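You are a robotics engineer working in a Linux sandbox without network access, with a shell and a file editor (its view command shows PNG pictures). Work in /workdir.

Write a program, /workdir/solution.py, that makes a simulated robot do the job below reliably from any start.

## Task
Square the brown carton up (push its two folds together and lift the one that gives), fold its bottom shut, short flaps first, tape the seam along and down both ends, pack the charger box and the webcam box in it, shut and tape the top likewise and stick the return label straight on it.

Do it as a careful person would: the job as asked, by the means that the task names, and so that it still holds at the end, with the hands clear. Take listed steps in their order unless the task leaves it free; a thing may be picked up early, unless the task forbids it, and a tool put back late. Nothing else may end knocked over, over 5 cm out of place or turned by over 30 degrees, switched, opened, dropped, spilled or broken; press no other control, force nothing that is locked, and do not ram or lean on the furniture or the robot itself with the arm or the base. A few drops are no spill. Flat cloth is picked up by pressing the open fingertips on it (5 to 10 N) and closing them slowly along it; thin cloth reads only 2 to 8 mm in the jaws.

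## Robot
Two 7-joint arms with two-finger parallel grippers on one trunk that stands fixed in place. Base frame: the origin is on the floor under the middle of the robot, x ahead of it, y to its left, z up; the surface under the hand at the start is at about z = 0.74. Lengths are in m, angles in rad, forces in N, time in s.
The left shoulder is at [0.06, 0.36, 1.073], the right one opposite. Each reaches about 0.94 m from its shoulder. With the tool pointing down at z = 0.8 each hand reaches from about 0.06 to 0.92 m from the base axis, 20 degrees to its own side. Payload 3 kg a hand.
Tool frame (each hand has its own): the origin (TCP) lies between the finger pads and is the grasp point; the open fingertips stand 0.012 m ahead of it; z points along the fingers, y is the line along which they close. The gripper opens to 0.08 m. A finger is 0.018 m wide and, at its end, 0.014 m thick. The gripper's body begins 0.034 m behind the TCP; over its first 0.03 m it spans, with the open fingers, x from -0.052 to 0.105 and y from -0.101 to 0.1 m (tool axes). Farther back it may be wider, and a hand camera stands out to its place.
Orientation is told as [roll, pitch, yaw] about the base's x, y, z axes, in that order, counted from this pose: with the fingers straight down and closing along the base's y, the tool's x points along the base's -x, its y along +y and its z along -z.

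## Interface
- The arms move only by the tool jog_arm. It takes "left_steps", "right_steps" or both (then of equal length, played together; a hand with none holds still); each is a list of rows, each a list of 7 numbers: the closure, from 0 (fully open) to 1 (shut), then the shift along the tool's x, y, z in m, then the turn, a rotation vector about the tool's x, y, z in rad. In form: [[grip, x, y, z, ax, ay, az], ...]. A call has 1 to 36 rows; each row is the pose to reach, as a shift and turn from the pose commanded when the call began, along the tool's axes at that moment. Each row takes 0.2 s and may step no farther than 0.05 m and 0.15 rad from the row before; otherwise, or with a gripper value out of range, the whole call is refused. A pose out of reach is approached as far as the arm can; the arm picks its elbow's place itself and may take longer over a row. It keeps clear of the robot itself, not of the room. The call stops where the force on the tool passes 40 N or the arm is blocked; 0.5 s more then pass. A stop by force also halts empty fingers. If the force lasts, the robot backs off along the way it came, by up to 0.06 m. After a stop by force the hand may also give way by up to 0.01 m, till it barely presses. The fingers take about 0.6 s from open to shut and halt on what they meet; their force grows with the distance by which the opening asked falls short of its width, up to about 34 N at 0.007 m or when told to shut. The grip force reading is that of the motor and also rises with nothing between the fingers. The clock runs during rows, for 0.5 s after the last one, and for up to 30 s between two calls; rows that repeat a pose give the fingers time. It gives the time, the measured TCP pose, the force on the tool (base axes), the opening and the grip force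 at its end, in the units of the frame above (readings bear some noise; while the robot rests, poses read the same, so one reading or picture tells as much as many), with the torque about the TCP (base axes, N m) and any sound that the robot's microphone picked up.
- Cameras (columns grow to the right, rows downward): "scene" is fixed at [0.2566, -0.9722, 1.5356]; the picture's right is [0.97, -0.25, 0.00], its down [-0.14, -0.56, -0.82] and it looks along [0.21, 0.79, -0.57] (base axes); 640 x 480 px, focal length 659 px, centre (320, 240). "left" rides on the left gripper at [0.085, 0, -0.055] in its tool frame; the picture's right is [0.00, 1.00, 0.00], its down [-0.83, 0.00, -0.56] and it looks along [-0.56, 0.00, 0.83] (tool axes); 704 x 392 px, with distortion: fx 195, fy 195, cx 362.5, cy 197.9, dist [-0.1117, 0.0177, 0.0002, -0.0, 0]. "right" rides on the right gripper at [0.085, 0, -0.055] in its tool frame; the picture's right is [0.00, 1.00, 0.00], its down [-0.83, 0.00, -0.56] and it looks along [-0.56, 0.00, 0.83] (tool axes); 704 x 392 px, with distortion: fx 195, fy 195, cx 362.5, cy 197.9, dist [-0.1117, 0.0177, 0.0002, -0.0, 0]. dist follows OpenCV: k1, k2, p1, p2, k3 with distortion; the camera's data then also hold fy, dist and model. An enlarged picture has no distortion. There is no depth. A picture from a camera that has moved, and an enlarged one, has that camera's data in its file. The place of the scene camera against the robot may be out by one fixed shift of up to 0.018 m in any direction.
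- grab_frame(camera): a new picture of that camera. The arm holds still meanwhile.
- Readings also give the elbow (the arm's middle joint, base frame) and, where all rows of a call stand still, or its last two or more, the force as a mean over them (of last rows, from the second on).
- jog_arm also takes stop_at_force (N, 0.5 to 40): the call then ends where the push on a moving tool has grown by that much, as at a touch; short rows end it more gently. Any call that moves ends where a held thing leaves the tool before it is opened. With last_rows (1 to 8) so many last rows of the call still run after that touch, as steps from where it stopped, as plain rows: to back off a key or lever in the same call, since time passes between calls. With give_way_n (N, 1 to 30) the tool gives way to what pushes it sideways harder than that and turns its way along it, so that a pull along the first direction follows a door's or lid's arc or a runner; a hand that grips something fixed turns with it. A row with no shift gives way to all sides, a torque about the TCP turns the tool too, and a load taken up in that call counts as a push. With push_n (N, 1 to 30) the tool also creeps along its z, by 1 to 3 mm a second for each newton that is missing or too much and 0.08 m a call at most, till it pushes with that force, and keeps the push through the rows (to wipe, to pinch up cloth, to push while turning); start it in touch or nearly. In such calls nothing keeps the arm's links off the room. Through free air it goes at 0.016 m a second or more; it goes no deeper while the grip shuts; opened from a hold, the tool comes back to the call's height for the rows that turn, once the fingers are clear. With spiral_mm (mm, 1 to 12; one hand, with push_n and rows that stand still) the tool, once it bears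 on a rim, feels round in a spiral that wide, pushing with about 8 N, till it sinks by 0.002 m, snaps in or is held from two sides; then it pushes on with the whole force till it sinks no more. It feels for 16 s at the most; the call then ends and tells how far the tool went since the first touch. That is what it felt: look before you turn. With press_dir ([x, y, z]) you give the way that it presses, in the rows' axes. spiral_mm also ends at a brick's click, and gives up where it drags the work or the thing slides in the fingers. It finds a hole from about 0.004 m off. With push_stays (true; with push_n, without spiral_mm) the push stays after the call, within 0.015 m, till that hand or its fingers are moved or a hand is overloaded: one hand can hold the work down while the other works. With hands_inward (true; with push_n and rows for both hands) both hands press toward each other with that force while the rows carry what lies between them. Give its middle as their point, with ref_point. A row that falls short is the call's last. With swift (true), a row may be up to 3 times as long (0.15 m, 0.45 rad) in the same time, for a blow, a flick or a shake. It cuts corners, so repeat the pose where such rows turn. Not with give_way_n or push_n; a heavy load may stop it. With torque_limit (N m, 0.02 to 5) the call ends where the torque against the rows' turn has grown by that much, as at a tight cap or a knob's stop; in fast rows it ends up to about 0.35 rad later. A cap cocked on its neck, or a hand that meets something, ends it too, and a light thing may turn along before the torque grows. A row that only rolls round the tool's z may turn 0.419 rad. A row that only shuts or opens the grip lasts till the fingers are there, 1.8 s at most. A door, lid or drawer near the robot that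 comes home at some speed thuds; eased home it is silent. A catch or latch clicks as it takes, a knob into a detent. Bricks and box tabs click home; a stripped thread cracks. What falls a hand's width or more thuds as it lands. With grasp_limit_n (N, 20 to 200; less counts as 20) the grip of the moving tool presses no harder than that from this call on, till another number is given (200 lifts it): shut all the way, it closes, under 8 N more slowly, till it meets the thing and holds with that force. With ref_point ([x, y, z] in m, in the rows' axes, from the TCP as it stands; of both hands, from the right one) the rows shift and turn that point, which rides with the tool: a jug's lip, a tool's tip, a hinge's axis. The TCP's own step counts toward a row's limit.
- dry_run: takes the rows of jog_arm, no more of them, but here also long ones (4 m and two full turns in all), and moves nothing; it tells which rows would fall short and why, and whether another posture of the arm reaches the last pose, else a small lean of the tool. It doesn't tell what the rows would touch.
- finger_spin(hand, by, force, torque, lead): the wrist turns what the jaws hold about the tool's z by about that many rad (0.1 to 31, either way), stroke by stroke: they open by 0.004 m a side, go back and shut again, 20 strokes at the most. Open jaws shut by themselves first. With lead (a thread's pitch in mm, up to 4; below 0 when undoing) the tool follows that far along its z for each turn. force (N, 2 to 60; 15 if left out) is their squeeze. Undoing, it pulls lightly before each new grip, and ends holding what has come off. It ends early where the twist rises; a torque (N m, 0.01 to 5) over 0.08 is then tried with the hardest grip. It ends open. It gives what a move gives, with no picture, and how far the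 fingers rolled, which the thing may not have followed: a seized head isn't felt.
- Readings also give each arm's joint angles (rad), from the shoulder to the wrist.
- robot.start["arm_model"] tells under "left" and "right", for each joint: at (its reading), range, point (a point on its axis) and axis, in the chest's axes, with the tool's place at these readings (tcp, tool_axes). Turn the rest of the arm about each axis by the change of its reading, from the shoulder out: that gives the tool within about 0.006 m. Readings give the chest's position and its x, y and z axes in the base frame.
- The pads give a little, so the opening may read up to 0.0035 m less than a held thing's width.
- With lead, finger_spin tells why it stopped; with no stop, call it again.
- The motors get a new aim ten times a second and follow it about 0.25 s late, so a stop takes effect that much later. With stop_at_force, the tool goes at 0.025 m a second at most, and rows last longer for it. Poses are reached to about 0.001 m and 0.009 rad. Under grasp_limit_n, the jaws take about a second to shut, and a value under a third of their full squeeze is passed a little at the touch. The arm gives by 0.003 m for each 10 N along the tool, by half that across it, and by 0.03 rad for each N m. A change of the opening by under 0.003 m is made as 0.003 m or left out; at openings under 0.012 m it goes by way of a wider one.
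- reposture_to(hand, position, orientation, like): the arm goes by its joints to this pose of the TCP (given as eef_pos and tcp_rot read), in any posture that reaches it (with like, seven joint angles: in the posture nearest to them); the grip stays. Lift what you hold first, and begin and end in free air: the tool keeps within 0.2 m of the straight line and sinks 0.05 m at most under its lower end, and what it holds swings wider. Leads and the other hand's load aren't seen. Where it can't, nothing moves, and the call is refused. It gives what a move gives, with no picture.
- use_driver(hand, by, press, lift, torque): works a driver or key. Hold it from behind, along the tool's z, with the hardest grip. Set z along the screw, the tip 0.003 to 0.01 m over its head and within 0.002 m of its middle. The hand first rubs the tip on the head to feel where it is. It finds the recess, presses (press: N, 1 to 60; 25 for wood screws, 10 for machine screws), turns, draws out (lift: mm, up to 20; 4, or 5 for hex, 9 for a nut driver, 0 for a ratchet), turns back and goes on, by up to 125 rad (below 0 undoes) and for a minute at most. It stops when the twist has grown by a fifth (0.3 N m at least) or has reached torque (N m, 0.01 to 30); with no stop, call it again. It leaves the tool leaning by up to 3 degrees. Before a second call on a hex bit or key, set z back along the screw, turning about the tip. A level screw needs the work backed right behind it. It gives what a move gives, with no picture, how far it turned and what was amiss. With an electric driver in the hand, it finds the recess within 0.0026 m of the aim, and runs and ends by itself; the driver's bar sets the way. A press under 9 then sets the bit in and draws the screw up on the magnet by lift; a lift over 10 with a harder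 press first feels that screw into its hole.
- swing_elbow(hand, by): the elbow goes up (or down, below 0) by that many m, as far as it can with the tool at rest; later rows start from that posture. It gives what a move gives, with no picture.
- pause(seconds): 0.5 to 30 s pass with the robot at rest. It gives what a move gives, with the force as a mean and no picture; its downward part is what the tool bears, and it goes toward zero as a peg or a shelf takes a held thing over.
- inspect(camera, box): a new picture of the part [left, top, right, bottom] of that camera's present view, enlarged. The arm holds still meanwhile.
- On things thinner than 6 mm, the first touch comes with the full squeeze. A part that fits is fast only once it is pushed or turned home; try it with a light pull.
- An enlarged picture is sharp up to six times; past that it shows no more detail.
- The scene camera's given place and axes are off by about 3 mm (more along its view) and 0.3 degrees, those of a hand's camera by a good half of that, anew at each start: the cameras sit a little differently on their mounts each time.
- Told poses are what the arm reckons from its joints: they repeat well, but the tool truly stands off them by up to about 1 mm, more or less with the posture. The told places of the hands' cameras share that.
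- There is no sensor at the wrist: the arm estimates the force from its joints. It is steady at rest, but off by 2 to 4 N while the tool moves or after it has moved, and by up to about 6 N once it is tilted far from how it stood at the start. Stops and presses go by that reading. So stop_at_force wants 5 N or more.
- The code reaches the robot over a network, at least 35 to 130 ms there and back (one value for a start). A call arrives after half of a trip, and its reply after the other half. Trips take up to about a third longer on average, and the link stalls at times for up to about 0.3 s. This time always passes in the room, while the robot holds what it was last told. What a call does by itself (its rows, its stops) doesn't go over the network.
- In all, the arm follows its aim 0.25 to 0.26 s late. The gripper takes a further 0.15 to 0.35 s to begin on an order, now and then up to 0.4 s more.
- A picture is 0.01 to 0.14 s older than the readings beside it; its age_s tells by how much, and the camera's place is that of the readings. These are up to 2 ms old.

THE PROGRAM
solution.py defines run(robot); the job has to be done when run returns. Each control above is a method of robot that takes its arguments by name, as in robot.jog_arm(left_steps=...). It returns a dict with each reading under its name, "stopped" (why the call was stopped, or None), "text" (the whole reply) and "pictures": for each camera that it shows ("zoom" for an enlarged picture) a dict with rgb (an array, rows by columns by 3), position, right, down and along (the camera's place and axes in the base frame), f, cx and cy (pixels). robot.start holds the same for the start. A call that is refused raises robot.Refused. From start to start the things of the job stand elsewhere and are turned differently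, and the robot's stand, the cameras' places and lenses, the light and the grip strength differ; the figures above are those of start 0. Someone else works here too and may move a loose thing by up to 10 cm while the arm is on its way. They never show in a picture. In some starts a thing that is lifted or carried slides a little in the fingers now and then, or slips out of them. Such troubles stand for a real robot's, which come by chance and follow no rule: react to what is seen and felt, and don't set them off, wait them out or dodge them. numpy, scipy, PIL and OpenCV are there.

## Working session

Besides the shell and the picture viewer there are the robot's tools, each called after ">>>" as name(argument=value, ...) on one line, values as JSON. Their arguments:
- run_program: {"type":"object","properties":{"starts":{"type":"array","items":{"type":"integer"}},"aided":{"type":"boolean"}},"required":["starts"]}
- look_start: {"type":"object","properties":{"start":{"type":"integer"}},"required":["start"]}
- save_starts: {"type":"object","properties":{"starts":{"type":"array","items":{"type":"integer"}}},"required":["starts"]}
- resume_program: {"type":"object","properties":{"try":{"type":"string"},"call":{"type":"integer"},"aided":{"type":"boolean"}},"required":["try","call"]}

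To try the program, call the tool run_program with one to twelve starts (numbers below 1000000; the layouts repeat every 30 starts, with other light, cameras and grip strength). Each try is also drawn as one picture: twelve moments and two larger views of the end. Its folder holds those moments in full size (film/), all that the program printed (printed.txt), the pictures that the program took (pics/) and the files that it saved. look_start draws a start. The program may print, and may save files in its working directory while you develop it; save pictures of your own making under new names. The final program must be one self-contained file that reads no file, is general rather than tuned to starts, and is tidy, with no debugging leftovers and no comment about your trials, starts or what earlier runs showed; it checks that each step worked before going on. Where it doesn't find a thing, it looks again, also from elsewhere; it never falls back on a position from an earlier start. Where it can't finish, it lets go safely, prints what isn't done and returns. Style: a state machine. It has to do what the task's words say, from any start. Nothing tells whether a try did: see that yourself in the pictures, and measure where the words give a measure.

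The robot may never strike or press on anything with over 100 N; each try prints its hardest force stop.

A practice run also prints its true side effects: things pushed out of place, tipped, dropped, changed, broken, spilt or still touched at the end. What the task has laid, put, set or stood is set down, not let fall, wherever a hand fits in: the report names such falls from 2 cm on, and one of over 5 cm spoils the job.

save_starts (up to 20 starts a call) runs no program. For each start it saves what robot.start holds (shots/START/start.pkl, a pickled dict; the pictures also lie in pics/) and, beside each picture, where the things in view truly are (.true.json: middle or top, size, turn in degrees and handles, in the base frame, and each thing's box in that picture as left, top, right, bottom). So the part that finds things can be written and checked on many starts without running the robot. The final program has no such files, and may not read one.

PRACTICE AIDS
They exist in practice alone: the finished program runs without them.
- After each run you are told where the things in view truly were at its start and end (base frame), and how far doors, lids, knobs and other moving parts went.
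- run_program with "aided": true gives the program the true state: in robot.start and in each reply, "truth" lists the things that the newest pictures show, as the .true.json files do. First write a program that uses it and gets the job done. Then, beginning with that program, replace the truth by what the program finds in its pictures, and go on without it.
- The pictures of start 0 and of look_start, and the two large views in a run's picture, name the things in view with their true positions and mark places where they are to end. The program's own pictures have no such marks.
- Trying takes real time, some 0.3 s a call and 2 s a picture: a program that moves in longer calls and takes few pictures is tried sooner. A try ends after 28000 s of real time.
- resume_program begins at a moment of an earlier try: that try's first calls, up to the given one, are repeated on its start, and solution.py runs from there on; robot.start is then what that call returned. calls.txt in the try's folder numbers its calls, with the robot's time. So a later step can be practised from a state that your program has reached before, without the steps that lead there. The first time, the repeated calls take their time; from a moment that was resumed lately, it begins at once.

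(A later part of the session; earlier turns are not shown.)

>>> run_program(starts=[810000,810003,810006,810007,810008,810009,810011,810012,810014,810016,810018,810020])

```text
start 810000: the program ran to its end; ended at 1180 s after 627 calls; force stops 0; side effects: none; picture: runs/092_start810000/film.png
truly, at the start (base frame, m): brown carton middle [0.497, -0.039, 0.742], turned -69.0 degrees; charger box middle [0.45, 0.172, 0.758], turned 96.0 degrees; brown carton inside top [0.455, -0.055, 0.818], turned -69.0 degrees; webcam box middle [0.603, 0.149, 0.76], turned 50.0 degrees; return label middle [0.718, 0.171, 0.815], turned -94.0 degrees; brown carton back wall middle [0.551, -0.179, 0.751], turned to 178.0 degrees (shut 90.0, open 0.0); brown carton right wall middle [0.564, -0.212, 0.744], turned to 2.0 degrees (shut 90.0, open 0.0); carton leaflet middle [0.809, -0.13, 0.882], turned -90.0 degrees; brown carton back top flap middle [0.634, -0.146, 0.751], turned to 0.0 degrees (shut 90.0, open 0.0); red tape gun middle [0.558, -0.395, 0.769], turned 1.0 degrees; brown carton back bottom flap middle [0.469, -0.211, 0.751], turned to 0.0 degrees (shut 90.0, open 0.0); brown carton right bottom flap middle [0.485, -0.242, 0.744], turned to -0.0 degrees (shut 90.0, open 0.0); label feeder middle [0.744, 0.169, 0.777], turned -94.0 degrees; brown carton front top flap middle [0.579, -0.007, 0.742], turned to 0.0 degrees (shut 90.0, open 0.0); brown carton front bottom flap middle [0.414, -0.072, 0.742], turned to 0.0 degrees (shut 90.0, open 0.0); brown carton left wall middle [0.484, -0.007, 0.748], turned to 2.0 degrees (shut 90.0, open 0.0)
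truly, at the end (base frame, m): brown carton middle [0.51, -0.221, 0.792], turned -99.0 degrees; return label middle [0.464, -0.216, 0.845], turned 171.0 degrees; brown carton right top flap middle [0.421, -0.285, 0.838], turned to 91.6 degrees (shut 90.0, open 0.0); brown carton right wall middle [0.417, -0.323, 0.792], turned to 88.1 degrees (shut 90.0, open 0.0); brown carton back top flap middle [0.395, -0.209, 0.843], turned to 90.1 degrees (shut 90.0, open 0.0); brown carton front top flap middle [0.472, -0.216, 0.843], turned to 90.3 degrees (shut 90.0, open 0.0); red tape gun middle [0.557, -0.43, 0.769], turned 3.0 degrees
truly, parts that move: brown carton back wall turns from 90 (shut) to 0 (open) degrees: 178 at the start, 45.4 to 178 on the way, 91.9 at the end; brown carton right wall turns from 90 (shut) to 0 (open) degrees: 2 at the start, 2 to 134.6 on the way, 88.1 at the end; brown carton back top flap turns from 90 (shut) to 0 (open) degrees: 0 at the start, -87.4 to 90.3 on the way, 90.1 at the end; brown carton back bottom flap turns from 90 (shut) to 0 (open) degrees: 0 at the start, -2 to 90.4 on the way, 90 at the end; brown carton right bottom flap turns from 90 (shut) to 0 (open) degrees: -0 at the start, -0 to 160.8 on the way, 94.5 at the end; brown carton front top flap turns from 90 (shut) to 0 (open) degrees: 0 at the start, -88.2 to 90.3 on the way, 90.3 at the end; brown carton front bottom flap turns from 90 (shut) to 0 (open) degrees: 0 at the start, -1.5 to 90.3 on the way, 90 at the end; brown carton left wall turns from 90 (shut) to 0 (open) degrees: 2 at the start, 2 to 134.6 on the way, 88.1 at the end
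Done.
end 627 check_label 1049s

start 810003: the program ran to its end; ended at 1158 s after 632 calls; force stops 0; side effects: none; picture: runs/092_start810003/film.png
truly, at the start (base frame, m): brown carton middle [0.512, -0.016, 0.742], turned -101.0 degrees; charger box middle [0.372, 0.227, 0.758], turned 146.0 degrees; brown carton inside top [0.469, -0.007, 0.818], turned -101.0 degrees; webcam box middle [0.534, 0.265, 0.76], turned -33.0 degrees; return label middle [0.65, 0.235, 0.815], turned -90.0 degrees; carton leaflet middle [0.759, -0.08, 0.882], turned -90.0 degrees; brown carton back top flap middle [0.57, -0.18, 0.751], turned to 0.0 degrees (shut 90.0, open 0.0); brown carton front top flap middle [0.599, -0.033, 0.742], turned to 0.0 degrees (shut 90.0, open 0.0); brown carton back wall middle [0.483, -0.163, 0.751], turned to 178.0 degrees (shut 90.0, open 0.0); brown carton left top flap middle [0.603, 0.002, 0.748], turned to 0.0 degrees (shut 90.0, open 0.0); red tape gun middle [0.504, -0.376, 0.769], turned 2.0 degrees; brown carton left wall middle [0.519, 0.019, 0.748], turned to 2.0 degrees (shut 90.0, open 0.0); label feeder middle [0.676, 0.235, 0.777], turned -90.0 degrees; brown carton back bottom flap middle [0.396, -0.145, 0.751], turned to 0.0 degrees (shut 90.0, open 0.0); brown carton right bottom flap middle [0.393, -0.18, 0.744], turned to -0.0 degrees (shut 90.0, open 0.0); brown carton front bottom flap middle [0.425, 0.002, 0.742], turned to 0.0 degrees (shut 90.0, open 0.0)
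truly, at the end (base frame, m): return label middle [0.445, -0.198, 0.845], turned 169.0 degrees; brown carton right top flap middle [0.397, -0.263, 0.837], turned to 93.6 degrees (shut 90.0, open 0.0); brown carton right wall middle [0.391, -0.301, 0.792], turned to 87.4 degrees (shut 90.0, open 0.0); red tape gun middle [0.503, -0.408, 0.769], turned 4.0 degrees; brown carton front top flap middle [0.45, -0.195, 0.843], turned to 90.3 degrees (shut 90.0, open 0.0); brown carton back top flap middle [0.373, -0.187, 0.843], turned to 90.1 degrees (shut 90.0, open 0.0)
truly, parts that move: brown carton back top flap turns from 90 (shut) to 0 (open) degrees: 0 at the start, -88 to 90.3 on the way, 90.1 at the end; brown carton front top flap turns from 90 (shut) to 0 (open) degrees: 0 at the start, -88.3 to 90.3 on the way, 90.3 at the end; brown carton back wall turns from 90 (shut) to 0 (open) degrees: 178 at the start, 45 to 178 on the way, 92.6 at the end; brown carton left top flap turns from 90 (shut) to 0 (open) degrees: 0 at the start, -0.3 to 144.9 on the way, 90 at the end; brown carton left wall turns from 90 (shut) to 0 (open) degrees: 2 at the start, 2 to 135 on the way, 87.4 at the end; brown carton back bottom flap turns from 90 (shut) to 0 (open) degrees: 0 at the start, -2.5 to 90.5 on the way, 90 at the end; brown carton right bottom flap turns from 90 (shut) to 0 (open) degrees: -0 at the start, -0.1 to 160.4 on the way, 94.1 at the end; brown carton front bottom flap turns from 90 (shut) to 0 (open) degrees: 0 at the start, -1.4 to 90.4 on the way, 90 at the end
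Done.
end 632 check_label 1078s

start 810006: the program ran to its end; ended at 1155 s after 651 calls; force stops 0; side effects: none; picture: runs/092_start810006/film.png
truly, at the start (base frame, m): brown carton middle [0.538, -0.118, 0.742], turned -93.0 degrees; charger box middle [0.36, 0.057, 0.758], turned 71.0 degrees; brown carton inside top [0.493, -0.116, 0.818], turned -93.0 degrees; webcam box middle [0.482, 0.083, 0.76], turned 21.0 degrees; return label middle [0.626, 0.073, 0.815], turned -85.0 degrees; carton leaflet middle [0.757, -0.227, 0.882], turned -89.0 degrees; label feeder middle [0.652, 0.075, 0.777], turned -85.0 degrees; brown carton back top flap middle [0.62, -0.272, 0.751], turned to 0.0 degrees (shut 90.0, open 0.0); brown carton right top flap middle [0.614, -0.307, 0.744], turned to -0.0 degrees (shut 90.0, open 0.0); brown carton back wall middle [0.531, -0.268, 0.751], turned to 178.0 degrees (shut 90.0, open 0.0); brown carton right wall middle [0.529, -0.303, 0.744], turned to 2.0 degrees (shut 90.0, open 0.0); brown carton back bottom flap middle [0.442, -0.264, 0.751], turned to 0.0 degrees (shut 90.0, open 0.0); brown carton right bottom flap middle [0.444, -0.299, 0.744], turned to -0.0 degrees (shut 90.0, open 0.0); brown carton front top flap middle [0.626, -0.122, 0.742], turned to 0.0 degrees (shut 90.0, open 0.0); brown carton left top flap middle [0.624, -0.087, 0.748], turned to 0.0 degrees (shut 90.0, open 0.0); brown carton left wall middle [0.539, -0.083, 0.748], turned to 2.0 degrees (shut 90.0, open 0.0)
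truly, at the end (base frame, m): brown carton middle [0.458, -0.212, 0.792], turned -99.0 degrees; return label middle [0.41, -0.212, 0.845], turned 171.0 degrees; brown carton right top flap middle [0.369, -0.275, 0.838], turned to 91.8 degrees (shut 90.0, open 0.0); brown carton right wall middle [0.364, -0.313, 0.792], turned to 87.7 degrees (shut 90.0, open 0.0); red tape gun middle [0.47, -0.529, 0.769], turned 3.0 degrees; brown carton front top flap middle [0.421, -0.206, 0.843], turned to 90.3 degrees (shut 90.0, open 0.0); brown carton back top flap middle [0.344, -0.199, 0.843], turned to 90.1 degrees (shut 90.0, open 0.0)
truly, parts that move: brown carton back top flap turns from 90 (shut) to 0 (open) degrees: 0 at the start, -88 to 90.3 on the way, 90.1 at the end; brown carton right top flap turns from 90 (shut) to 0 (open) degrees: -0 at the start, -0.5 to 151.7 on the way, 91.8 at the end; brown carton back wall turns from 90 (shut) to 0 (open) degrees: 178 at the start, 45.7 to 178 on the way, 92.3 at the end; brown carton right wall turns from 90 (shut) to 0 (open) degrees: 2 at the start, 2 to 134.3 on the way, 87.7 at the end; brown carton back bottom flap turns from 90 (shut) to 0 (open) degrees: 0 at the start, -1.5 to 90.5 on the way, 90 at the end; brown carton right bottom flap turns from 90 (shut) to 0 (open) degrees: -0 at the start, -0.1 to 159.6 on the way, 93.8 at the end; brown carton front top flap turns from 90 (shut) to 0 (open) degrees: 0 at the start, -87.6 to 90.3 on the way, 90.3 at the end; brown carton left top flap turns from 90 (shut) to 0 (open) degrees: 0 at the start, -0.2 to 147.9 on the way, 90 at the end
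354 STOP stopped in row 3 (left hand): the held thing left the tool; the comman
take_box: a move was stopped: stopped in row 3 (left hand): the held thing left the tool; the commanded pose is now the measured one
@ 354 check_box: the charger box is not in the carton
@ 363 Done.
end 651 check_label 941s

start 810007: the program ran to its end; ended at 1132 s after 645 calls; force stops 0; side effects: none; picture: runs/092_start810007/film.png
truly, at the start (base frame, m): brown carton middle [0.487, -0.026, 0.742], turned -85.0 degrees; charger box middle [0.439, 0.179, 0.758], turned -161.0 degrees; brown carton inside top [0.443, -0.03, 0.818], turned -85.0 degrees; webcam box middle [0.62, 0.21, 0.76], turned -49.0 degrees; return label middle [0.761, 0.224, 0.815], turned -83.0 degrees; carton leaflet middle [0.808, -0.081, 0.882], turned -91.0 degrees; brown carton back top flap middle [0.589, -0.167, 0.751], turned to 0.0 degrees (shut 90.0, open 0.0); brown carton front top flap middle [0.575, -0.017, 0.742], turned to 0.0 degrees (shut 90.0, open 0.0); brown carton back wall middle [0.501, -0.175, 0.751], turned to 178.0 degrees (shut 90.0, open 0.0); brown carton left top flap middle [0.568, 0.017, 0.748], turned to 0.0 degrees (shut 90.0, open 0.0); brown carton left wall middle [0.484, 0.009, 0.748], turned to 2.0 degrees (shut 90.0, open 0.0); red tape gun middle [0.542, -0.355, 0.769], turned -8.0 degrees; brown carton back bottom flap middle [0.413, -0.183, 0.751], turned to 0.0 degrees (shut 90.0, open 0.0); label feeder middle [0.787, 0.227, 0.777], turned -83.0 degrees; brown carton front bottom flap middle [0.399, -0.034, 0.742], turned to 0.0 degrees (shut 90.0, open 0.0); brown carton left bottom flap middle [0.399, 0.001, 0.748], turned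 to 0.0 degrees (shut 90.0, open 0.0)
truly, at the end (base frame, m): brown carton middle [0.529, -0.144, 0.792], turned -108.0 degrees; return label middle [0.484, -0.136, 0.845], turned 163.0 degrees; brown carton right top flap middle [0.431, -0.194, 0.838], turned to 92.4 degrees (shut 90.0, open 0.0); brown carton right wall middle [0.421, -0.231, 0.792], turned to 87.5 degrees (shut 90.0, open 0.0)
truly, parts that move: brown carton back top flap turns from 90 (shut) to 0 (open) degrees: 0 at the start, -88.2 to 90.3 on the way, 90.1 at the end; brown carton front top flap turns from 90 (shut) to 0 (open) degrees: 0 at the start, -87.4 to 90.3 on the way, 90.3 at the end; brown carton back wall turns from 90 (shut) to 0 (open) degrees: 178 at the start, 45.4 to 178 on the way, 92.5 at the end; brown carton left top flap turns from 90 (shut) to 0 (open) degrees: 0 at the start, 0 to 147.1 on the way, 90 at the end; brown carton left wall turns from 90 (shut) to 0 (open) degrees: 2 at the start, 2 to 134.6 on the way, 87.5 at the end; brown carton back bottom flap turns from 90 (shut) to 0 (open) degrees: 0 at the start, -2.3 to 90.5 on the way, 90 at the end; brown carton front bottom flap turns from 90 (shut) to 0 (open) degrees: 0 at the start, -1.4 to 90.4 on the way, 90 at the end; brown carton left bottom flap turns from 90 (shut) to 0 (open) degrees: 0 at the start, -0.1 to 145.5 on the way, 89.7 at the end
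Done.
end 645 check_label 1034s

start 810008: the program ran to its end; ended at 1126 s after 653 calls; force stops 0; side effects: none; picture: runs/092_start810008/film.png
truly, at the start (base frame, m): brown carton middle [0.538, -0.112, 0.742], turned -91.0 degrees; charger box middle [0.374, 0.1, 0.758], turned 99.0 degrees; brown carton inside top [0.494, -0.111, 0.818], turned -91.0 degrees; webcam box middle [0.565, 0.116, 0.76], turned -100.0 degrees; return label middle [0.706, 0.113, 0.815], turned -91.0 degrees; carton leaflet middle [0.759, -0.18, 0.882], turned -90.0 degrees; brown carton back wall middle [0.536, -0.262, 0.751], turned to 178.0 degrees (shut 90.0, open 0.0); brown carton back top flap middle [0.625, -0.264, 0.751], turned to 0.0 degrees (shut 90.0, open 0.0); brown carton front top flap middle [0.627, -0.114, 0.742], turned to 0.0 degrees (shut 90.0, open 0.0); brown carton left wall middle [0.539, -0.077, 0.748], turned to 2.0 degrees (shut 90.0, open 0.0); brown carton back bottom flap middle [0.447, -0.26, 0.751], turned to 0.0 degrees (shut 90.0, open 0.0); brown carton left top flap middle [0.624, -0.079, 0.748], turned to 0.0 degrees (shut 90.0, open 0.0); brown carton front bottom flap middle [0.45, -0.111, 0.742], turned to 0.0 degrees (shut 90.0, open 0.0); label feeder middle [0.732, 0.112, 0.777], turned -91.0 degrees; brown carton left bottom flap middle [0.454, -0.076, 0.748], turned to 0.0 degrees (shut 90.0, open 0.0); red tape gun middle [0.515, -0.477, 0.769], turned 4.0 degrees
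truly, at the end (base frame, m): brown carton middle [0.479, -0.211, 0.792], turned -108.0 degrees; return label middle [0.434, -0.198, 0.845], turned 163.0 degrees; brown carton right top flap middle [0.382, -0.26, 0.838], turned to 91.7 degrees (shut 90.0, open 0.0); brown carton right wall middle [0.371, -0.297, 0.792], turned to 87.5 degrees (shut 90.0, open 0.0); red tape gun middle [0.519, -0.477, 0.769], turned 6.0 degrees; brown carton front top flap middle [0.443, -0.199, 0.843], turned to 90.3 degrees (shut 90.0, open 0.0); brown carton back top flap middle [0.368, -0.182, 0.843], turned to 90.2 degrees (shut 90.0, open 0.0)
truly, parts that move: brown carton back wall turns from 90 (shut) to 0 (open) degrees: 178 at the start, 45 to 178 on the way, 92.5 at the end; brown carton back top flap turns from 90 (shut) to 0 (open) degrees: 0 at the start, -87.8 to 90.4 on the way, 90.2 at the end; brown carton front top flap turns from 90 (shut) to 0 (open) degrees: 0 at the start, -88.1 to 90.3 on the way, 90.3 at the end; brown carton left wall turns from 90 (shut) to 0 (open) degrees: 2 at the start, 2 to 135 on the way, 87.5 at the end; brown carton back bottom flap turns from 90 (shut) to 0 (open) degrees: 0 at the start, -2.8 to 90.4 on the way, 90 at the end; brown carton left top flap turns from 90 (shut) to 0 (open) degrees: 0 at the start, 0 to 147.8 on the way, 90 at the end; brown carton front bottom flap turns from 90 (shut) to 0 (open) degrees: 0 at the start, -1.4 to 90.3 on the way, 90 at the end; brown carton left bottom flap turns from 90 (shut) to 0 (open) degrees: 0 at the start, -0.2 to 148.8 on the way, 89.7 at the end
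Done.
end 653 check_label 972s

start 810009: the program ran to its end; ended at 1267 s after 672 calls; force stops 0; side effects: none; picture: runs/092_start810009/film.png
truly, at the start (base frame, m): brown carton middle [0.444, -0.065, 0.742], turned -96.0 degrees; charger box middle [0.355, 0.162, 0.758], turned -101.0 degrees; brown carton inside top [0.4, -0.06, 0.818], turned -96.0 degrees; webcam box middle [0.478, 0.191, 0.76], turned 60.0 degrees; return label middle [0.6, 0.185, 0.815], turned -90.0 degrees; carton leaflet middle [0.709, -0.13, 0.882], turned -90.0 degrees; label feeder middle [0.626, 0.185, 0.777], turned -90.0 degrees; brown carton back top flap middle [0.517, -0.223, 0.751], turned to 0.0 degrees (shut 90.0, open 0.0); brown carton front top flap middle [0.532, -0.074, 0.742], turned to 0.0 degrees (shut 90.0, open 0.0); brown carton left top flap middle [0.532, -0.039, 0.748], turned to 0.0 degrees (shut 90.0, open 0.0); brown carton back wall middle [0.428, -0.214, 0.751], turned to 178.0 degrees (shut 90.0, open 0.0); brown carton right top flap middle [0.509, -0.258, 0.744], turned to -0.0 degrees (shut 90.0, open 0.0); brown carton left wall middle [0.448, -0.03, 0.748], turned to 2.0 degrees (shut 90.0, open 0.0); brown carton right wall middle [0.424, -0.249, 0.744], turned to 2.0 degrees (shut 90.0, open 0.0); brown carton back bottom flap middle [0.34, -0.205, 0.751], turned to 0.0 degrees (shut 90.0, open 0.0); brown carton front bottom flap middle [0.356, -0.056, 0.742], turned to 0.0 degrees (shut 90.0, open 0.0)
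truly, at the end (base frame, m): brown carton middle [0.473, -0.265, 0.792], turned -108.0 degrees; return label middle [0.428, -0.262, 0.845], turned 161.0 degrees; brown carton right top flap middle [0.375, -0.314, 0.838], turned to 92.3 degrees (shut 90.0, open 0.0); brown carton front top flap middle [0.437, -0.253, 0.843], turned to 90.2 degrees (shut 90.0, open 0.0); brown carton right wall middle [0.364, -0.35, 0.792], turned to 87.5 degrees (shut 90.0, open 0.0); brown carton back top flap middle [0.362, -0.235, 0.843], turned to 90.2 degrees (shut 90.0, open 0.0); red tape gun middle [0.454, -0.459, 0.769], turned 4.0 degrees; brown carton left top flap middle [0.424, -0.175, 0.839], turned to 89.9 degrees (shut 90.0, open 0.0)
truly, parts that move: brown carton back top flap turns from 90 (shut) to 0 (open) degrees: 0 at the start, -87.8 to 90.3 on the way, 90.2 at the end; brown carton front top flap turns from 90 (shut) to 0 (open) degrees: 0 at the start, -87.8 to 90.3 on the way, 90.2 at the end; brown carton left top flap turns from 90 (shut) to 0 (open) degrees: 0 at the start, -0.5 to 145.1 on the way, 89.9 at the end; brown carton back wall turns from 90 (shut) to 0 (open) degrees: 178 at the start, 45.6 to 178 on the way, 92.5 at the end; brown carton right top flap turns from 90 (shut) to 0 (open) degrees: -0 at the start, -0.3 to 152.2 on the way, 92.3 at the end; brown carton left wall turns from 90 (shut) to 0 (open) degrees: 2 at the start, 2 to 134.4 on the way, 87.5 at the end; brown carton right wall turns from 90 (shut) to 0 (open) degrees: 2 at the start, 2 to 134.4 on the way, 87.5 at the end; brown carton back bottom flap turns from 90 (shut) to 0 (open) degrees: 0 at the start, -1.5 to 90.5 on the way, 90 at the end
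410 STOP stopped in row 7 (left hand): the held thing left the tool; the comman
take_box: a move was stopped: stopped in row 7 (left hand): the held thing left the tool; the commanded pose is now the measured one
@ 410 check_box: the webcam box is not in the carton
@ 422 Done.
end 672 check_label 1109s

start 810011: the program ran to its end; ended at 1138 s after 646 calls; force stops 0; side effects: none; picture: runs/092_start810011/film.png
truly, at the start (base frame, m): brown carton middle [0.472, -0.116, 0.742], turned -95.0 degrees; charger box middle [0.351, 0.086, 0.758], turned 42.0 degrees; brown carton inside top [0.428, -0.112, 0.818], turned -95.0 degrees; webcam box middle [0.512, 0.091, 0.76], turned -94.0 degrees; return label middle [0.613, 0.107, 0.815], turned -89.0 degrees; label feeder middle [0.639, 0.107, 0.777], turned -89.0 degrees; brown carton back wall middle [0.459, -0.265, 0.751], turned to 178.0 degrees (shut 90.0, open 0.0); brown carton back top flap middle [0.547, -0.273, 0.751], turned to 0.0 degrees (shut 90.0, open 0.0); brown carton back bottom flap middle [0.37, -0.257, 0.751], turned to 0.0 degrees (shut 90.0, open 0.0); carton leaflet middle [0.705, -0.186, 0.882], turned -89.0 degrees; red tape gun middle [0.441, -0.466, 0.769], turned 3.0 degrees; brown carton front top flap middle [0.561, -0.124, 0.742], turned to 0.0 degrees (shut 90.0, open 0.0); brown carton left wall middle [0.476, -0.081, 0.748], turned to 2.0 degrees (shut 90.0, open 0.0); brown carton front bottom flap middle [0.384, -0.108, 0.742], turned to 0.0 degrees (shut 90.0, open 0.0); brown carton left top flap middle [0.56, -0.089, 0.748], turned to 0.0 degrees (shut 90.0, open 0.0); brown carton left bottom flap middle [0.391, -0.073, 0.748], turned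 to 0.0 degrees (shut 90.0, open 0.0)
truly, at the end (base frame, m): brown carton middle [0.442, -0.198, 0.792], turned -100.0 degrees; return label middle [0.394, -0.201, 0.845], turned 170.0 degrees; brown carton right top flap middle [0.351, -0.259, 0.837], turned to 93.0 degrees (shut 90.0, open 0.0); red tape gun middle [0.439, -0.465, 0.769], turned 4.0 degrees; brown carton right wall middle [0.346, -0.297, 0.792], turned to 87.5 degrees (shut 90.0, open 0.0); brown carton front top flap middle [0.404, -0.191, 0.843], turned to 90.3 degrees (shut 90.0, open 0.0); brown carton back top flap middle [0.327, -0.183, 0.843], turned to 90.1 degrees (shut 90.0, open 0.0)
truly, parts that move: brown carton back wall turns from 90 (shut) to 0 (open) degrees: 178 at the start, 45.3 to 178 on the way, 92.5 at the end; brown carton back top flap turns from 90 (shut) to 0 (open) degrees: 0 at the start, -87.1 to 90.4 on the way, 90.1 at the end; brown carton back bottom flap turns from 90 (shut) to 0 (open) degrees: 0 at the start, -1.5 to 90.5 on the way, 90 at the end; brown carton front top flap turns from 90 (shut) to 0 (open) degrees: 0 at the start, -87.3 to 90.3 on the way, 90.3 at the end; brown carton left wall turns from 90 (shut) to 0 (open) degrees: 2 at the start, 2 to 134.7 on the way, 87.5 at the end; brown carton front bottom flap turns from 90 (shut) to 0 (open) degrees: 0 at the start, -1.5 to 90.4 on the way, 90 at the end; brown carton left top flap turns from 90 (shut) to 0 (open) degrees: 0 at the start, 0 to 145.7 on the way, 90 at the end; brown carton left bottom flap turns from 90 (shut) to 0 (open) degrees: 0 at the start, -0.2 to 146.5 on the way, 89.7 at the end
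Done.
end 646 check_label 998s

start 810012: the program ran to its end; ended at 1217 s after 662 calls; force stops 0; side effects: none; picture: runs/092_start810012/film.png
truly, at the start (base frame, m): brown carton middle [0.508, -0.163, 0.742], turned -97.0 degrees; charger box middle [0.385, 0.124, 0.758], turned -172.0 degrees; brown carton inside top [0.464, -0.157, 0.818], turned -97.0 degrees; webcam box middle [0.436, 0.017, 0.76], turned 145.0 degrees; return label middle [0.56, 0.076, 0.815], turned -78.0 degrees; label feeder middle [0.586, 0.081, 0.777], turned -78.0 degrees; brown carton back bottom flap middle [0.401, -0.301, 0.751], turned to 0.0 degrees (shut 90.0, open 0.0); brown carton back wall middle [0.489, -0.312, 0.751], turned to 178.0 degrees (shut 90.0, open 0.0); brown carton back top flap middle [0.577, -0.323, 0.751], turned to 0.0 degrees (shut 90.0, open 0.0); brown carton front bottom flap middle [0.42, -0.152, 0.742], turned to 0.0 degrees (shut 90.0, open 0.0); red tape gun middle [0.481, -0.5, 0.769], turned 0.0 degrees; brown carton left bottom flap middle [0.428, -0.118, 0.748], turned to 0.0 degrees (shut 90.0, open 0.0); brown carton left wall middle [0.513, -0.128, 0.748], turned to 2.0 degrees (shut 90.0, open 0.0); brown carton front top flap middle [0.596, -0.174, 0.742], turned to 0.0 degrees (shut 90.0, open 0.0); brown carton left top flap middle [0.597, -0.139, 0.748], turned to 0.0 degrees (shut 90.0, open 0.0); carton leaflet middle [0.759, -0.285, 0.882], turned -90.0 degrees
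truly, at the end (base frame, m): brown carton middle [0.475, -0.219, 0.792], turned -100.0 degrees; return label middle [0.429, -0.212, 0.847], turned 170.0 degrees; brown carton right top flap middle [0.385, -0.28, 0.838], turned to 91.7 degrees (shut 90.0, open 0.0); brown carton right wall middle [0.379, -0.318, 0.792], turned to 87.5 degrees (shut 90.0, open 0.0); red tape gun middle [0.481, -0.5, 0.769], turned 2.0 degrees; brown carton front top flap middle [0.438, -0.212, 0.844], turned to 88.2 degrees (shut 90.0, open 0.0); brown carton back top flap middle [0.361, -0.204, 0.843], turned to 89.6 degrees (shut 90.0, open 0.0)
truly, parts that move: brown carton back bottom flap turns from 90 (shut) to 0 (open) degrees: 0 at the start, -1.8 to 90.5 on the way, 90 at the end; brown carton back wall turns from 90 (shut) to 0 (open) degrees: 178 at the start, 47.3 to 178 on the way, 92.5 at the end; brown carton back top flap turns from 90 (shut) to 0 (open) degrees: 0 at the start, -87.9 to 90.3 on the way, 89.6 at the end; brown carton front bottom flap turns from 90 (shut) to 0 (open) degrees: 0 at the start, -1.5 to 90.4 on the way, 90 at the end; brown carton left bottom flap turns from 90 (shut) to 0 (open) degrees: 0 at the start, 0 to 145.5 on the way, 89.7 at the end; brown carton left wall turns from 90 (shut) to 0 (open) degrees: 2 at the start, 2 to 132.7 on the way, 87.5 at the end; brown carton front top flap turns from 90 (shut) to 0 (open) degrees: 0 at the start, -87.5 to 90.3 on the way, 88.2 at the end; brown carton left top flap turns from 90 (shut) to 0 (open) degrees: 0 at the start, -0.2 to 146.6 on the way, 89.7 at the end
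Done.
end 662 check_label 1074s

start 810014: the program ran to its end; ended at 1131 s after 625 calls; force stops 0; side effects: none; picture: runs/092_start810014/film.png
truly, at the start (base frame, m): brown carton middle [0.454, -0.07, 0.742], turned -73.0 degrees; charger box middle [0.374, 0.112, 0.758], turned -171.0 degrees; brown carton inside top [0.412, -0.083, 0.818], turned -73.0 degrees; webcam box middle [0.563, 0.157, 0.76], turned 96.0 degrees; return label middle [0.689, 0.164, 0.815], turned -84.0 degrees; carton leaflet middle [0.759, -0.173, 0.882], turned -89.0 degrees; label feeder middle [0.715, 0.167, 0.777], turned -84.0 degrees; brown carton back top flap middle [0.583, -0.187, 0.751], turned to 0.0 degrees (shut 90.0, open 0.0); brown carton back wall middle [0.499, -0.213, 0.751], turned to 178.0 degrees (shut 90.0, open 0.0); red tape gun middle [0.496, -0.427, 0.769], turned -2.0 degrees; brown carton back bottom flap middle [0.414, -0.24, 0.751], turned to 0.0 degrees (shut 90.0, open 0.0); brown carton left top flap middle [0.525, -0.011, 0.748], turned to 0.0 degrees (shut 90.0, open 0.0); brown carton front top flap middle [0.539, -0.044, 0.742], turned to 0.0 degrees (shut 90.0, open 0.0); brown carton left wall middle [0.444, -0.036, 0.748], turned to 2.0 degrees (shut 90.0, open 0.0); brown carton front bottom flap middle [0.369, -0.096, 0.742], turned to 0.0 degrees (shut 90.0, open 0.0); brown carton left bottom flap middle [0.363, -0.062, 0.748], turned to 0.0 degrees (shut 90.0, open 0.0)
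truly, at the end (base frame, m): brown carton middle [0.496, -0.22, 0.792], turned -100.0 degrees; return label middle [0.451, -0.215, 0.845], turned 170.0 degrees; brown carton right top flap middle [0.406, -0.282, 0.837], turned to 93.3 degrees (shut 90.0, open 0.0); brown carton right wall middle [0.4, -0.32, 0.792], turned to 87.6 degrees (shut 90.0, open 0.0); brown carton front top flap middle [0.458, -0.214, 0.843], turned to 90.3 degrees (shut 90.0, open 0.0); brown carton back top flap middle [0.381, -0.206, 0.843], turned to 90.1 degrees (shut 90.0, open 0.0); red tape gun middle [0.5, -0.426, 0.769], turned 0.0 degrees
truly, parts that move: brown carton back top flap turns from 90 (shut) to 0 (open) degrees: 0 at the start, -87.8 to 90.3 on the way, 90.1 at the end; brown carton back wall turns from 90 (shut) to 0 (open) degrees: 178 at the start, 45 to 178 on the way, 92.4 at the end; brown carton back bottom flap turns from 90 (shut) to 0 (open) degrees: 0 at the start, -1.5 to 90.5 on the way, 90 at the end; brown carton left top flap turns from 90 (shut) to 0 (open) degrees: 0 at the start, -0.7 to 145.7 on the way, 90 at the end; brown carton front top flap turns from 90 (shut) to 0 (open) degrees: 0 at the start, -88.1 to 90.3 on the way, 90.3 at the end; brown carton left wall turns from 90 (shut) to 0 (open) degrees: 2 at the start, 2 to 135 on the way, 87.6 at the end; brown carton front bottom flap turns from 90 (shut) to 0 (open) degrees: 0 at the start, -1.3 to 90.4 on the way, 90 at the end; brown carton left bottom flap turns from 90 (shut) to 0 (open) degrees: 0 at the start, -0.2 to 147 on the way, 89.7 at the end
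371 take_box webcam box moved [-99.   7.] 0.91
Done.
end 625 check_label 1033s

start 810016: the program ran to its end; ended at 1160 s after 624 calls; force stops 0; side effects: none; picture: runs/092_start810016/film.png
truly, at the start (base frame, m): brown carton middle [0.47, -0.055, 0.742], turned -90.0 degrees; charger box middle [0.385, 0.165, 0.758], turned -86.0 degrees; brown carton inside top [0.425, -0.055, 0.818], turned -90.0 degrees; webcam box middle [0.491, 0.202, 0.76], turned 108.0 degrees; return label middle [0.65, 0.185, 0.815], turned -90.0 degrees; label feeder middle [0.676, 0.185, 0.777], turned -90.0 degrees; carton leaflet middle [0.759, -0.13, 0.882], turned -90.0 degrees; brown carton back top flap middle [0.559, -0.205, 0.751], turned to 0.0 degrees (shut 90.0, open 0.0); brown carton right top flap middle [0.555, -0.24, 0.744], turned to -0.0 degrees (shut 90.0, open 0.0); brown carton back wall middle [0.47, -0.205, 0.751], turned to 178.0 degrees (shut 90.0, open 0.0); brown carton right wall middle [0.47, -0.24, 0.744], turned to 2.0 degrees (shut 90.0, open 0.0); red tape gun middle [0.504, -0.426, 0.769], turned 2.0 degrees; brown carton front top flap middle [0.559, -0.055, 0.742], turned to 0.0 degrees (shut 90.0, open 0.0); brown carton back bottom flap middle [0.381, -0.205, 0.751], turned to 0.0 degrees (shut 90.0, open 0.0); brown carton right bottom flap middle [0.385, -0.24, 0.744], turned to -0.0 degrees (shut 90.0, open 0.0); brown carton left top flap middle [0.555, -0.02, 0.748], turned to 0.0 degrees (shut 90.0, open 0.0)
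truly, at the end (base frame, m): brown carton middle [0.495, -0.215, 0.792], turned -98.0 degrees; return label middle [0.445, -0.214, 0.845], turned 172.0 degrees; brown carton right top flap middle [0.406, -0.28, 0.837], turned to 93.2 degrees (shut 90.0, open 0.0); brown carton right wall middle [0.403, -0.318, 0.792], turned to 87.5 degrees (shut 90.0, open 0.0); brown carton back top flap middle [0.379, -0.205, 0.843], turned to 90.1 degrees (shut 90.0, open 0.0); brown carton front top flap middle [0.457, -0.21, 0.843], turned to 90.3 degrees (shut 90.0, open 0.0); red tape gun middle [0.506, -0.423, 0.769], turned 4.0 degrees
truly, parts that move: brown carton back top flap turns from 90 (shut) to 0 (open) degrees: 0 at the start, -87.5 to 90.3 on the way, 90.1 at the end; brown carton right top flap turns from 90 (shut) to 0 (open) degrees: -0 at the start, -0.4 to 153.6 on the way, 93.2 at the end; brown carton back wall turns from 90 (shut) to 0 (open) degrees: 178 at the start, 45.7 to 178 on the way, 92.5 at the end; brown carton right wall turns from 90 (shut) to 0 (open) degrees: 2 at the start, 2 to 134.3 on the way, 87.5 at the end; brown carton front top flap turns from 90 (shut) to 0 (open) degrees: 0 at the start, -87.8 to 90.3 on the way, 90.3 at the end; brown carton back bottom flap turns from 90 (shut) to 0 (open) degrees: 0 at the start, -2.1 to 90.5 on the way, 90 at the end; brown carton right bottom flap turns from 90 (shut) to 0 (open) degrees: -0 at the start, -0.1 to 160.5 on the way, 94.4 at the end; brown carton left top flap turns from 90 (shut) to 0 (open) degrees: 0 at the start, -0.9 to 146.7 on the way, 90 at the end
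Done.
end 624 check_label 1055s

start 810018: the program ran to its end; ended at 754 s after 421 calls; force stops 0; side effects: none; picture: runs/092_start810018/film.png
truly, at the start (base frame, m): brown carton middle [0.42, -0.055, 0.742], turned -90.0 degrees; charger box middle [0.329, 0.205, 0.758], turned -96.0 degrees; brown carton inside top [0.375, -0.055, 0.818], turned -90.0 degrees; webcam box middle [0.437, 0.236, 0.76], turned -172.0 degrees; return label middle [0.6, 0.185, 0.815], turned -90.0 degrees; carton leaflet middle [0.709, -0.13, 0.882], turned -90.0 degrees; brown carton back top flap middle [0.509, -0.205, 0.751], turned to 0.0 degrees (shut 90.0, open 0.0); brown carton right top flap middle [0.505, -0.24, 0.744], turned to -0.0 degrees (shut 90.0, open 0.0); brown carton front top flap middle [0.509, -0.055, 0.742], turned to 0.0 degrees (shut 90.0, open 0.0); brown carton back wall middle [0.42, -0.205, 0.751], turned to 178.0 degrees (shut 90.0, open 0.0); brown carton left top flap middle [0.505, -0.02, 0.748], turned to 0.0 degrees (shut 90.0, open 0.0); brown carton right wall middle [0.42, -0.24, 0.744], turned to 2.0 degrees (shut 90.0, open 0.0); brown carton left wall middle [0.42, -0.02, 0.748], turned to 2.0 degrees (shut 90.0, open 0.0); label feeder middle [0.626, 0.185, 0.777], turned -90.0 degrees; brown carton back bottom flap middle [0.331, -0.205, 0.751], turned to 0.0 degrees (shut 90.0, open 0.0); red tape gun middle [0.454, -0.426, 0.769], turned 2.0 degrees
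truly, at the end (base frame, m): brown carton middle [0.471, -0.057, 0.792], turned -109.0 degrees; charger box middle [0.29, 0.152, 0.758], turned -100.0 degrees; brown carton inside top [0.398, -0.032, 0.748], turned -109.0 degrees; webcam box middle [0.437, 0.236, 0.76], turned -172.0 degrees; return label middle [0.6, 0.185, 0.815], turned -90.0 degrees; red tape gun middle [0.452, -0.458, 0.769], turned 4.0 degrees; brown carton right top flap middle [0.362, -0.141, 0.877], turned to -0.1 degrees (shut 90.0, open 0.0)
truly, parts that move: brown carton back top flap turns from 90 (shut) to 0 (open) degrees: 0 at the start, -88.3 to 1.6 on the way, -51 at the end; brown carton right top flap turns from 90 (shut) to 0 (open) degrees: -0 at the start, -0.4 to -0 on the way, -0.1 at the end; brown carton front top flap turns from 90 (shut) to 0 (open) degrees: 0 at the start, -88.3 to 1.3 on the way, -51 at the end; brown carton back wall turns from 90 (shut) to 0 (open) degrees: 178 at the start, 45.9 to 178 on the way, 92.5 at the end; brown carton left top flap turns from 90 (shut) to 0 (open) degrees: 0 at the start, -0.2 to 0 on the way, -0.1 at the end; brown carton right wall turns from 90 (shut) to 0 (open) degrees: 2 at the start, 2 to 134.1 on the way, 87.5 at the end; brown carton left wall turns from 90 (shut) to 0 (open) degrees: 2 at the start, 2 to 134.1 on the way, 87.5 at the end; brown carton back bottom flap turns from 90 (shut) to 0 (open) degrees: 0 at the start, -1.9 to 90.5 on the way, 90 at the end
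take_box: a move was stopped: stopped in row 5 (left hand): the force on the tool changed by as much as was asked; the commanded pose now lies on the row's line, as far along as the tool got
@ 362 check_box: the charger box is not in the carton
@ 371 free_box: there is no room round the charger box
@ 372 check_box: the charger box is not in the carton
@ 380 free_box: there is no room round the charger box
@ 381 check_box: the charger box is not in the carton
@ 389 free_box: there is no room round the charger box
@ 390 check_box: the charger box is not in the carton
@ 398 free_box: there is no room round the charger box
@ 399 check_box: the charger box is not in the carton
@ 407 free_box: there is no room round the charger box
@ 408 check_box: the charger box is not in the carton
@ 416 Not done: pack the charger box, pack the webcam box, fold the top, tape the top, put the tape gun back, stick the label
end 421 check_box 842s

start 810020: the program ran to its end; ended at 1154 s after 653 calls; force stops 0; side effects: none; picture: runs/092_start810020/film.png
truly, at the start (base frame, m): brown carton middle [0.388, -0.088, 0.742], turned -79.0 degrees; charger box middle [0.37, 0.134, 0.758], turned 10.0 degrees; brown carton inside top [0.344, -0.097, 0.818], turned -79.0 degrees; webcam box middle [0.526, 0.147, 0.76], turned -106.0 degrees; return label middle [0.664, 0.119, 0.815], turned -80.0 degrees; carton leaflet middle [0.709, -0.18, 0.882], turned -90.0 degrees; brown carton back top flap middle [0.505, -0.218, 0.751], turned to 0.0 degrees (shut 90.0, open 0.0); brown carton right top flap middle [0.508, -0.253, 0.744], turned to -0.0 degrees (shut 90.0, open 0.0); brown carton back wall middle [0.417, -0.235, 0.751], turned to 178.0 degrees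 (shut 90.0, open 0.0); brown carton front top flap middle [0.475, -0.071, 0.742], turned to 0.0 degrees (shut 90.0, open 0.0); brown carton right wall middle [0.424, -0.27, 0.744], turned to 2.0 degrees (shut 90.0, open 0.0); label feeder middle [0.689, 0.123, 0.777], turned -80.0 degrees; brown carton left top flap middle [0.465, -0.037, 0.748], turned to 0.0 degrees (shut 90.0, open 0.0); brown carton left wall middle [0.381, -0.054, 0.748], turned to 2.0 degrees (shut 90.0, open 0.0); brown carton back bottom flap middle [0.33, -0.252, 0.751], turned to 0.0 degrees (shut 90.0, open 0.0); brown carton right bottom flap middle [0.341, -0.286, 0.744], turned to -0.0 degrees (shut 90.0, open 0.0)
truly, at the end (base frame, m): brown carton middle [0.472, -0.249, 0.792], turned -108.0 degrees; return label middle [0.426, -0.235, 0.845], turned 162.0 degrees; brown carton right top flap middle [0.374, -0.297, 0.838], turned to 91.7 degrees (shut 90.0, open 0.0); brown carton right wall middle [0.364, -0.334, 0.792], turned to 87.8 degrees (shut 90.0, open 0.0); brown carton front top flap middle [0.436, -0.237, 0.843], turned to 90.3 degrees (shut 90.0, open 0.0); red tape gun middle [0.454, -0.461, 0.769], turned -7.0 degrees; brown carton back top flap middle [0.36, -0.218, 0.843], turned to 90.2 degrees (shut 90.0, open 0.0)
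truly, parts that move: brown carton back top flap turns from 90 (shut) to 0 (open) degrees: 0 at the start, -87.5 to 90.4 on the way, 90.2 at the end; brown carton right top flap turns from 90 (shut) to 0 (open) degrees: -0 at the start, -0 to 151.2 on the way, 91.7 at the end; brown carton back wall turns from 90 (shut) to 0 (open) degrees: 178 at the start, 45.4 to 178 on the way, 92.2 at the end; brown carton front top flap turns from 90 (shut) to 0 (open) degrees: 0 at the start, -88.1 to 90.3 on the way, 90.3 at the end; brown carton right wall turns from 90 (shut) to 0 (open) degrees: 2 at the start, 2 to 134.6 on the way, 87.8 at the end; brown carton left top flap turns from 90 (shut) to 0 (open) degrees: 0 at the start, 0 to 146.4 on the way, 90 at the end; brown carton left wall turns from 90 (shut) to 0 (open) degrees: 2 at the start, 2 to 134.6 on the way, 87.8 at the end; brown carton back bottom flap turns from 90 (shut) to 0 (open) degrees: 0 at the start, -1.6 to 90.5 on the way, 90 at the end
Done.
end 653 check_label 1099s
```

```bash
cd /workdir; grep -v " rep " runs/092_start810018/log.txt | sed -n '/== free_box/,$p' | cut -c1-150 | head -34; ls runs/092_start810018/ | grep "st_3\|spy_37"
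```

```text
[351] == free_box t=659.1
  place[taking_place] 0.18 (array([0.327, 0.204]), 84) 2.1s
[351] == take_box t=659.1
  plan (180, -1) 0.18 left ('webcam box', 0)
  route 1.00 ['left', 'right']
  [358] jog L FL[0.9, 0.4, 1.6] FR[0.9, 1.1, 0.5] w 0.0 0.0  
  [359] jog L FL[0.9, 0.4, 1.6] FR[0.8, 1.1, 0.3] w 0.0734 0.0  
  [360] spy charger box m=1.03 [0.33  0.203] 83.7 ex=[] moved [-1. -3.] -0.0
  [361] jog L FL[1.6, 2.0, 2.3] FR[1.0, 0.2, 0.1] w 0.0734 0.0  
  [362] jog L FL[1.9, 0.2, 2.7] FR[0.8, -1.3, -0.1] w 0.0734 0.0  stopped in row 5 (left hand): the force on the tool changed by as much as was asked;
[362] TROUBLE <run_path>.Trouble: a move was stopped: stopped in row 5 (left hand): the force on the tool changed by as much as was asked; the command
  [363] jog R FL[1.6, -0.3, 2.4] FR[0.7, -1.1, -0.3] w 0.0734 0.0563  
  [364] jog LR FL[1.3, 0.4, 0.8] FR[1.8, 0.5, -2.7] w 0.0734 0.0563  
[364] == check_box t=682.6
  plan 0 0.98 right joint limit
  route 1.00 ['left', 'right']
  [369] jog LR FL[1.0, 0.4, 0.6] FR[1.1, 1.5, -1.2] w 0.0734 0.0563  
  [371] spy carton m=1.12 [ 0.394 -0.035] -17.6 ex=[-45. -46.   3.   2.] moved [-3. -0.] 0.7
  [371] spy tape gun m=0.95 [ 0.358 -0.481] 4.6 ex=[] moved [-0. -0.] -0.0
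  [371] spy label m=0.98 [0.597 0.183] 0.5 ex=[] moved [-0. -0.] -0.4
  [371] spy charger box m=0.77 [0.288 0.152] 80.1 ex=[] moved [-55.  36.] -3.6
  [371] spy webcam box m=0.65 [0.436 0.234] -172.4 ex=[] moved [0. 3.] -0.8
  [371] CHECK share grey 0.0
[371] TROUBLE <run_path>.Trouble: the charger box is not in the carton
  [372] jog LR FL[2.0, -1.0, 1.7] FR[-0.6, 1.2, 0.4] w 0.0734 0.0563  
[372] == free_box t=693.5
  place[taking_place] -0.40 (array([0.371, 0.188]), 80) 2.4s
[372] TROUBLE <run_path>.Trouble: there is no room round the charger box
  [373] jog LR FL[2.1, -1.1, 1.7] FR[-0.7, 1.2, 0.4] w 0.0734 0.0563  
[373] == check_box t=696.1
  plan 0 0.98 right joint limit
  route 1.00 ['left', 'right']
  [378] jog LR FL[2.9, -1.2, 2.0] FR[-0.3, 0.5, 0.2] w 0.0734 0.0563  
  [380] spy carton m=1.12 [ 0.395 -0.035] -17.5 ex=[-45. -45.   3.   2.] moved [1. 0.] 0.1
spy_371_car.jpg
spy_371_cha.jpg
spy_371_lab.jpg
spy_371_tap.jpg
spy_371_web.jpg
st_308_check_upright.pkl
st_320_carry.pkl
st_333_spread.pkl
st_351_free_box.pkl
st_351_take_box.pkl
st_364_check_box.pkl
st_372_free_box.pkl
st_373_check_box.pkl
st_381_free_box.pkl
st_382_check_box.pkl
st_390_free_box.pkl
st_391_check_box.pkl
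st_399_free_box.pkl
```

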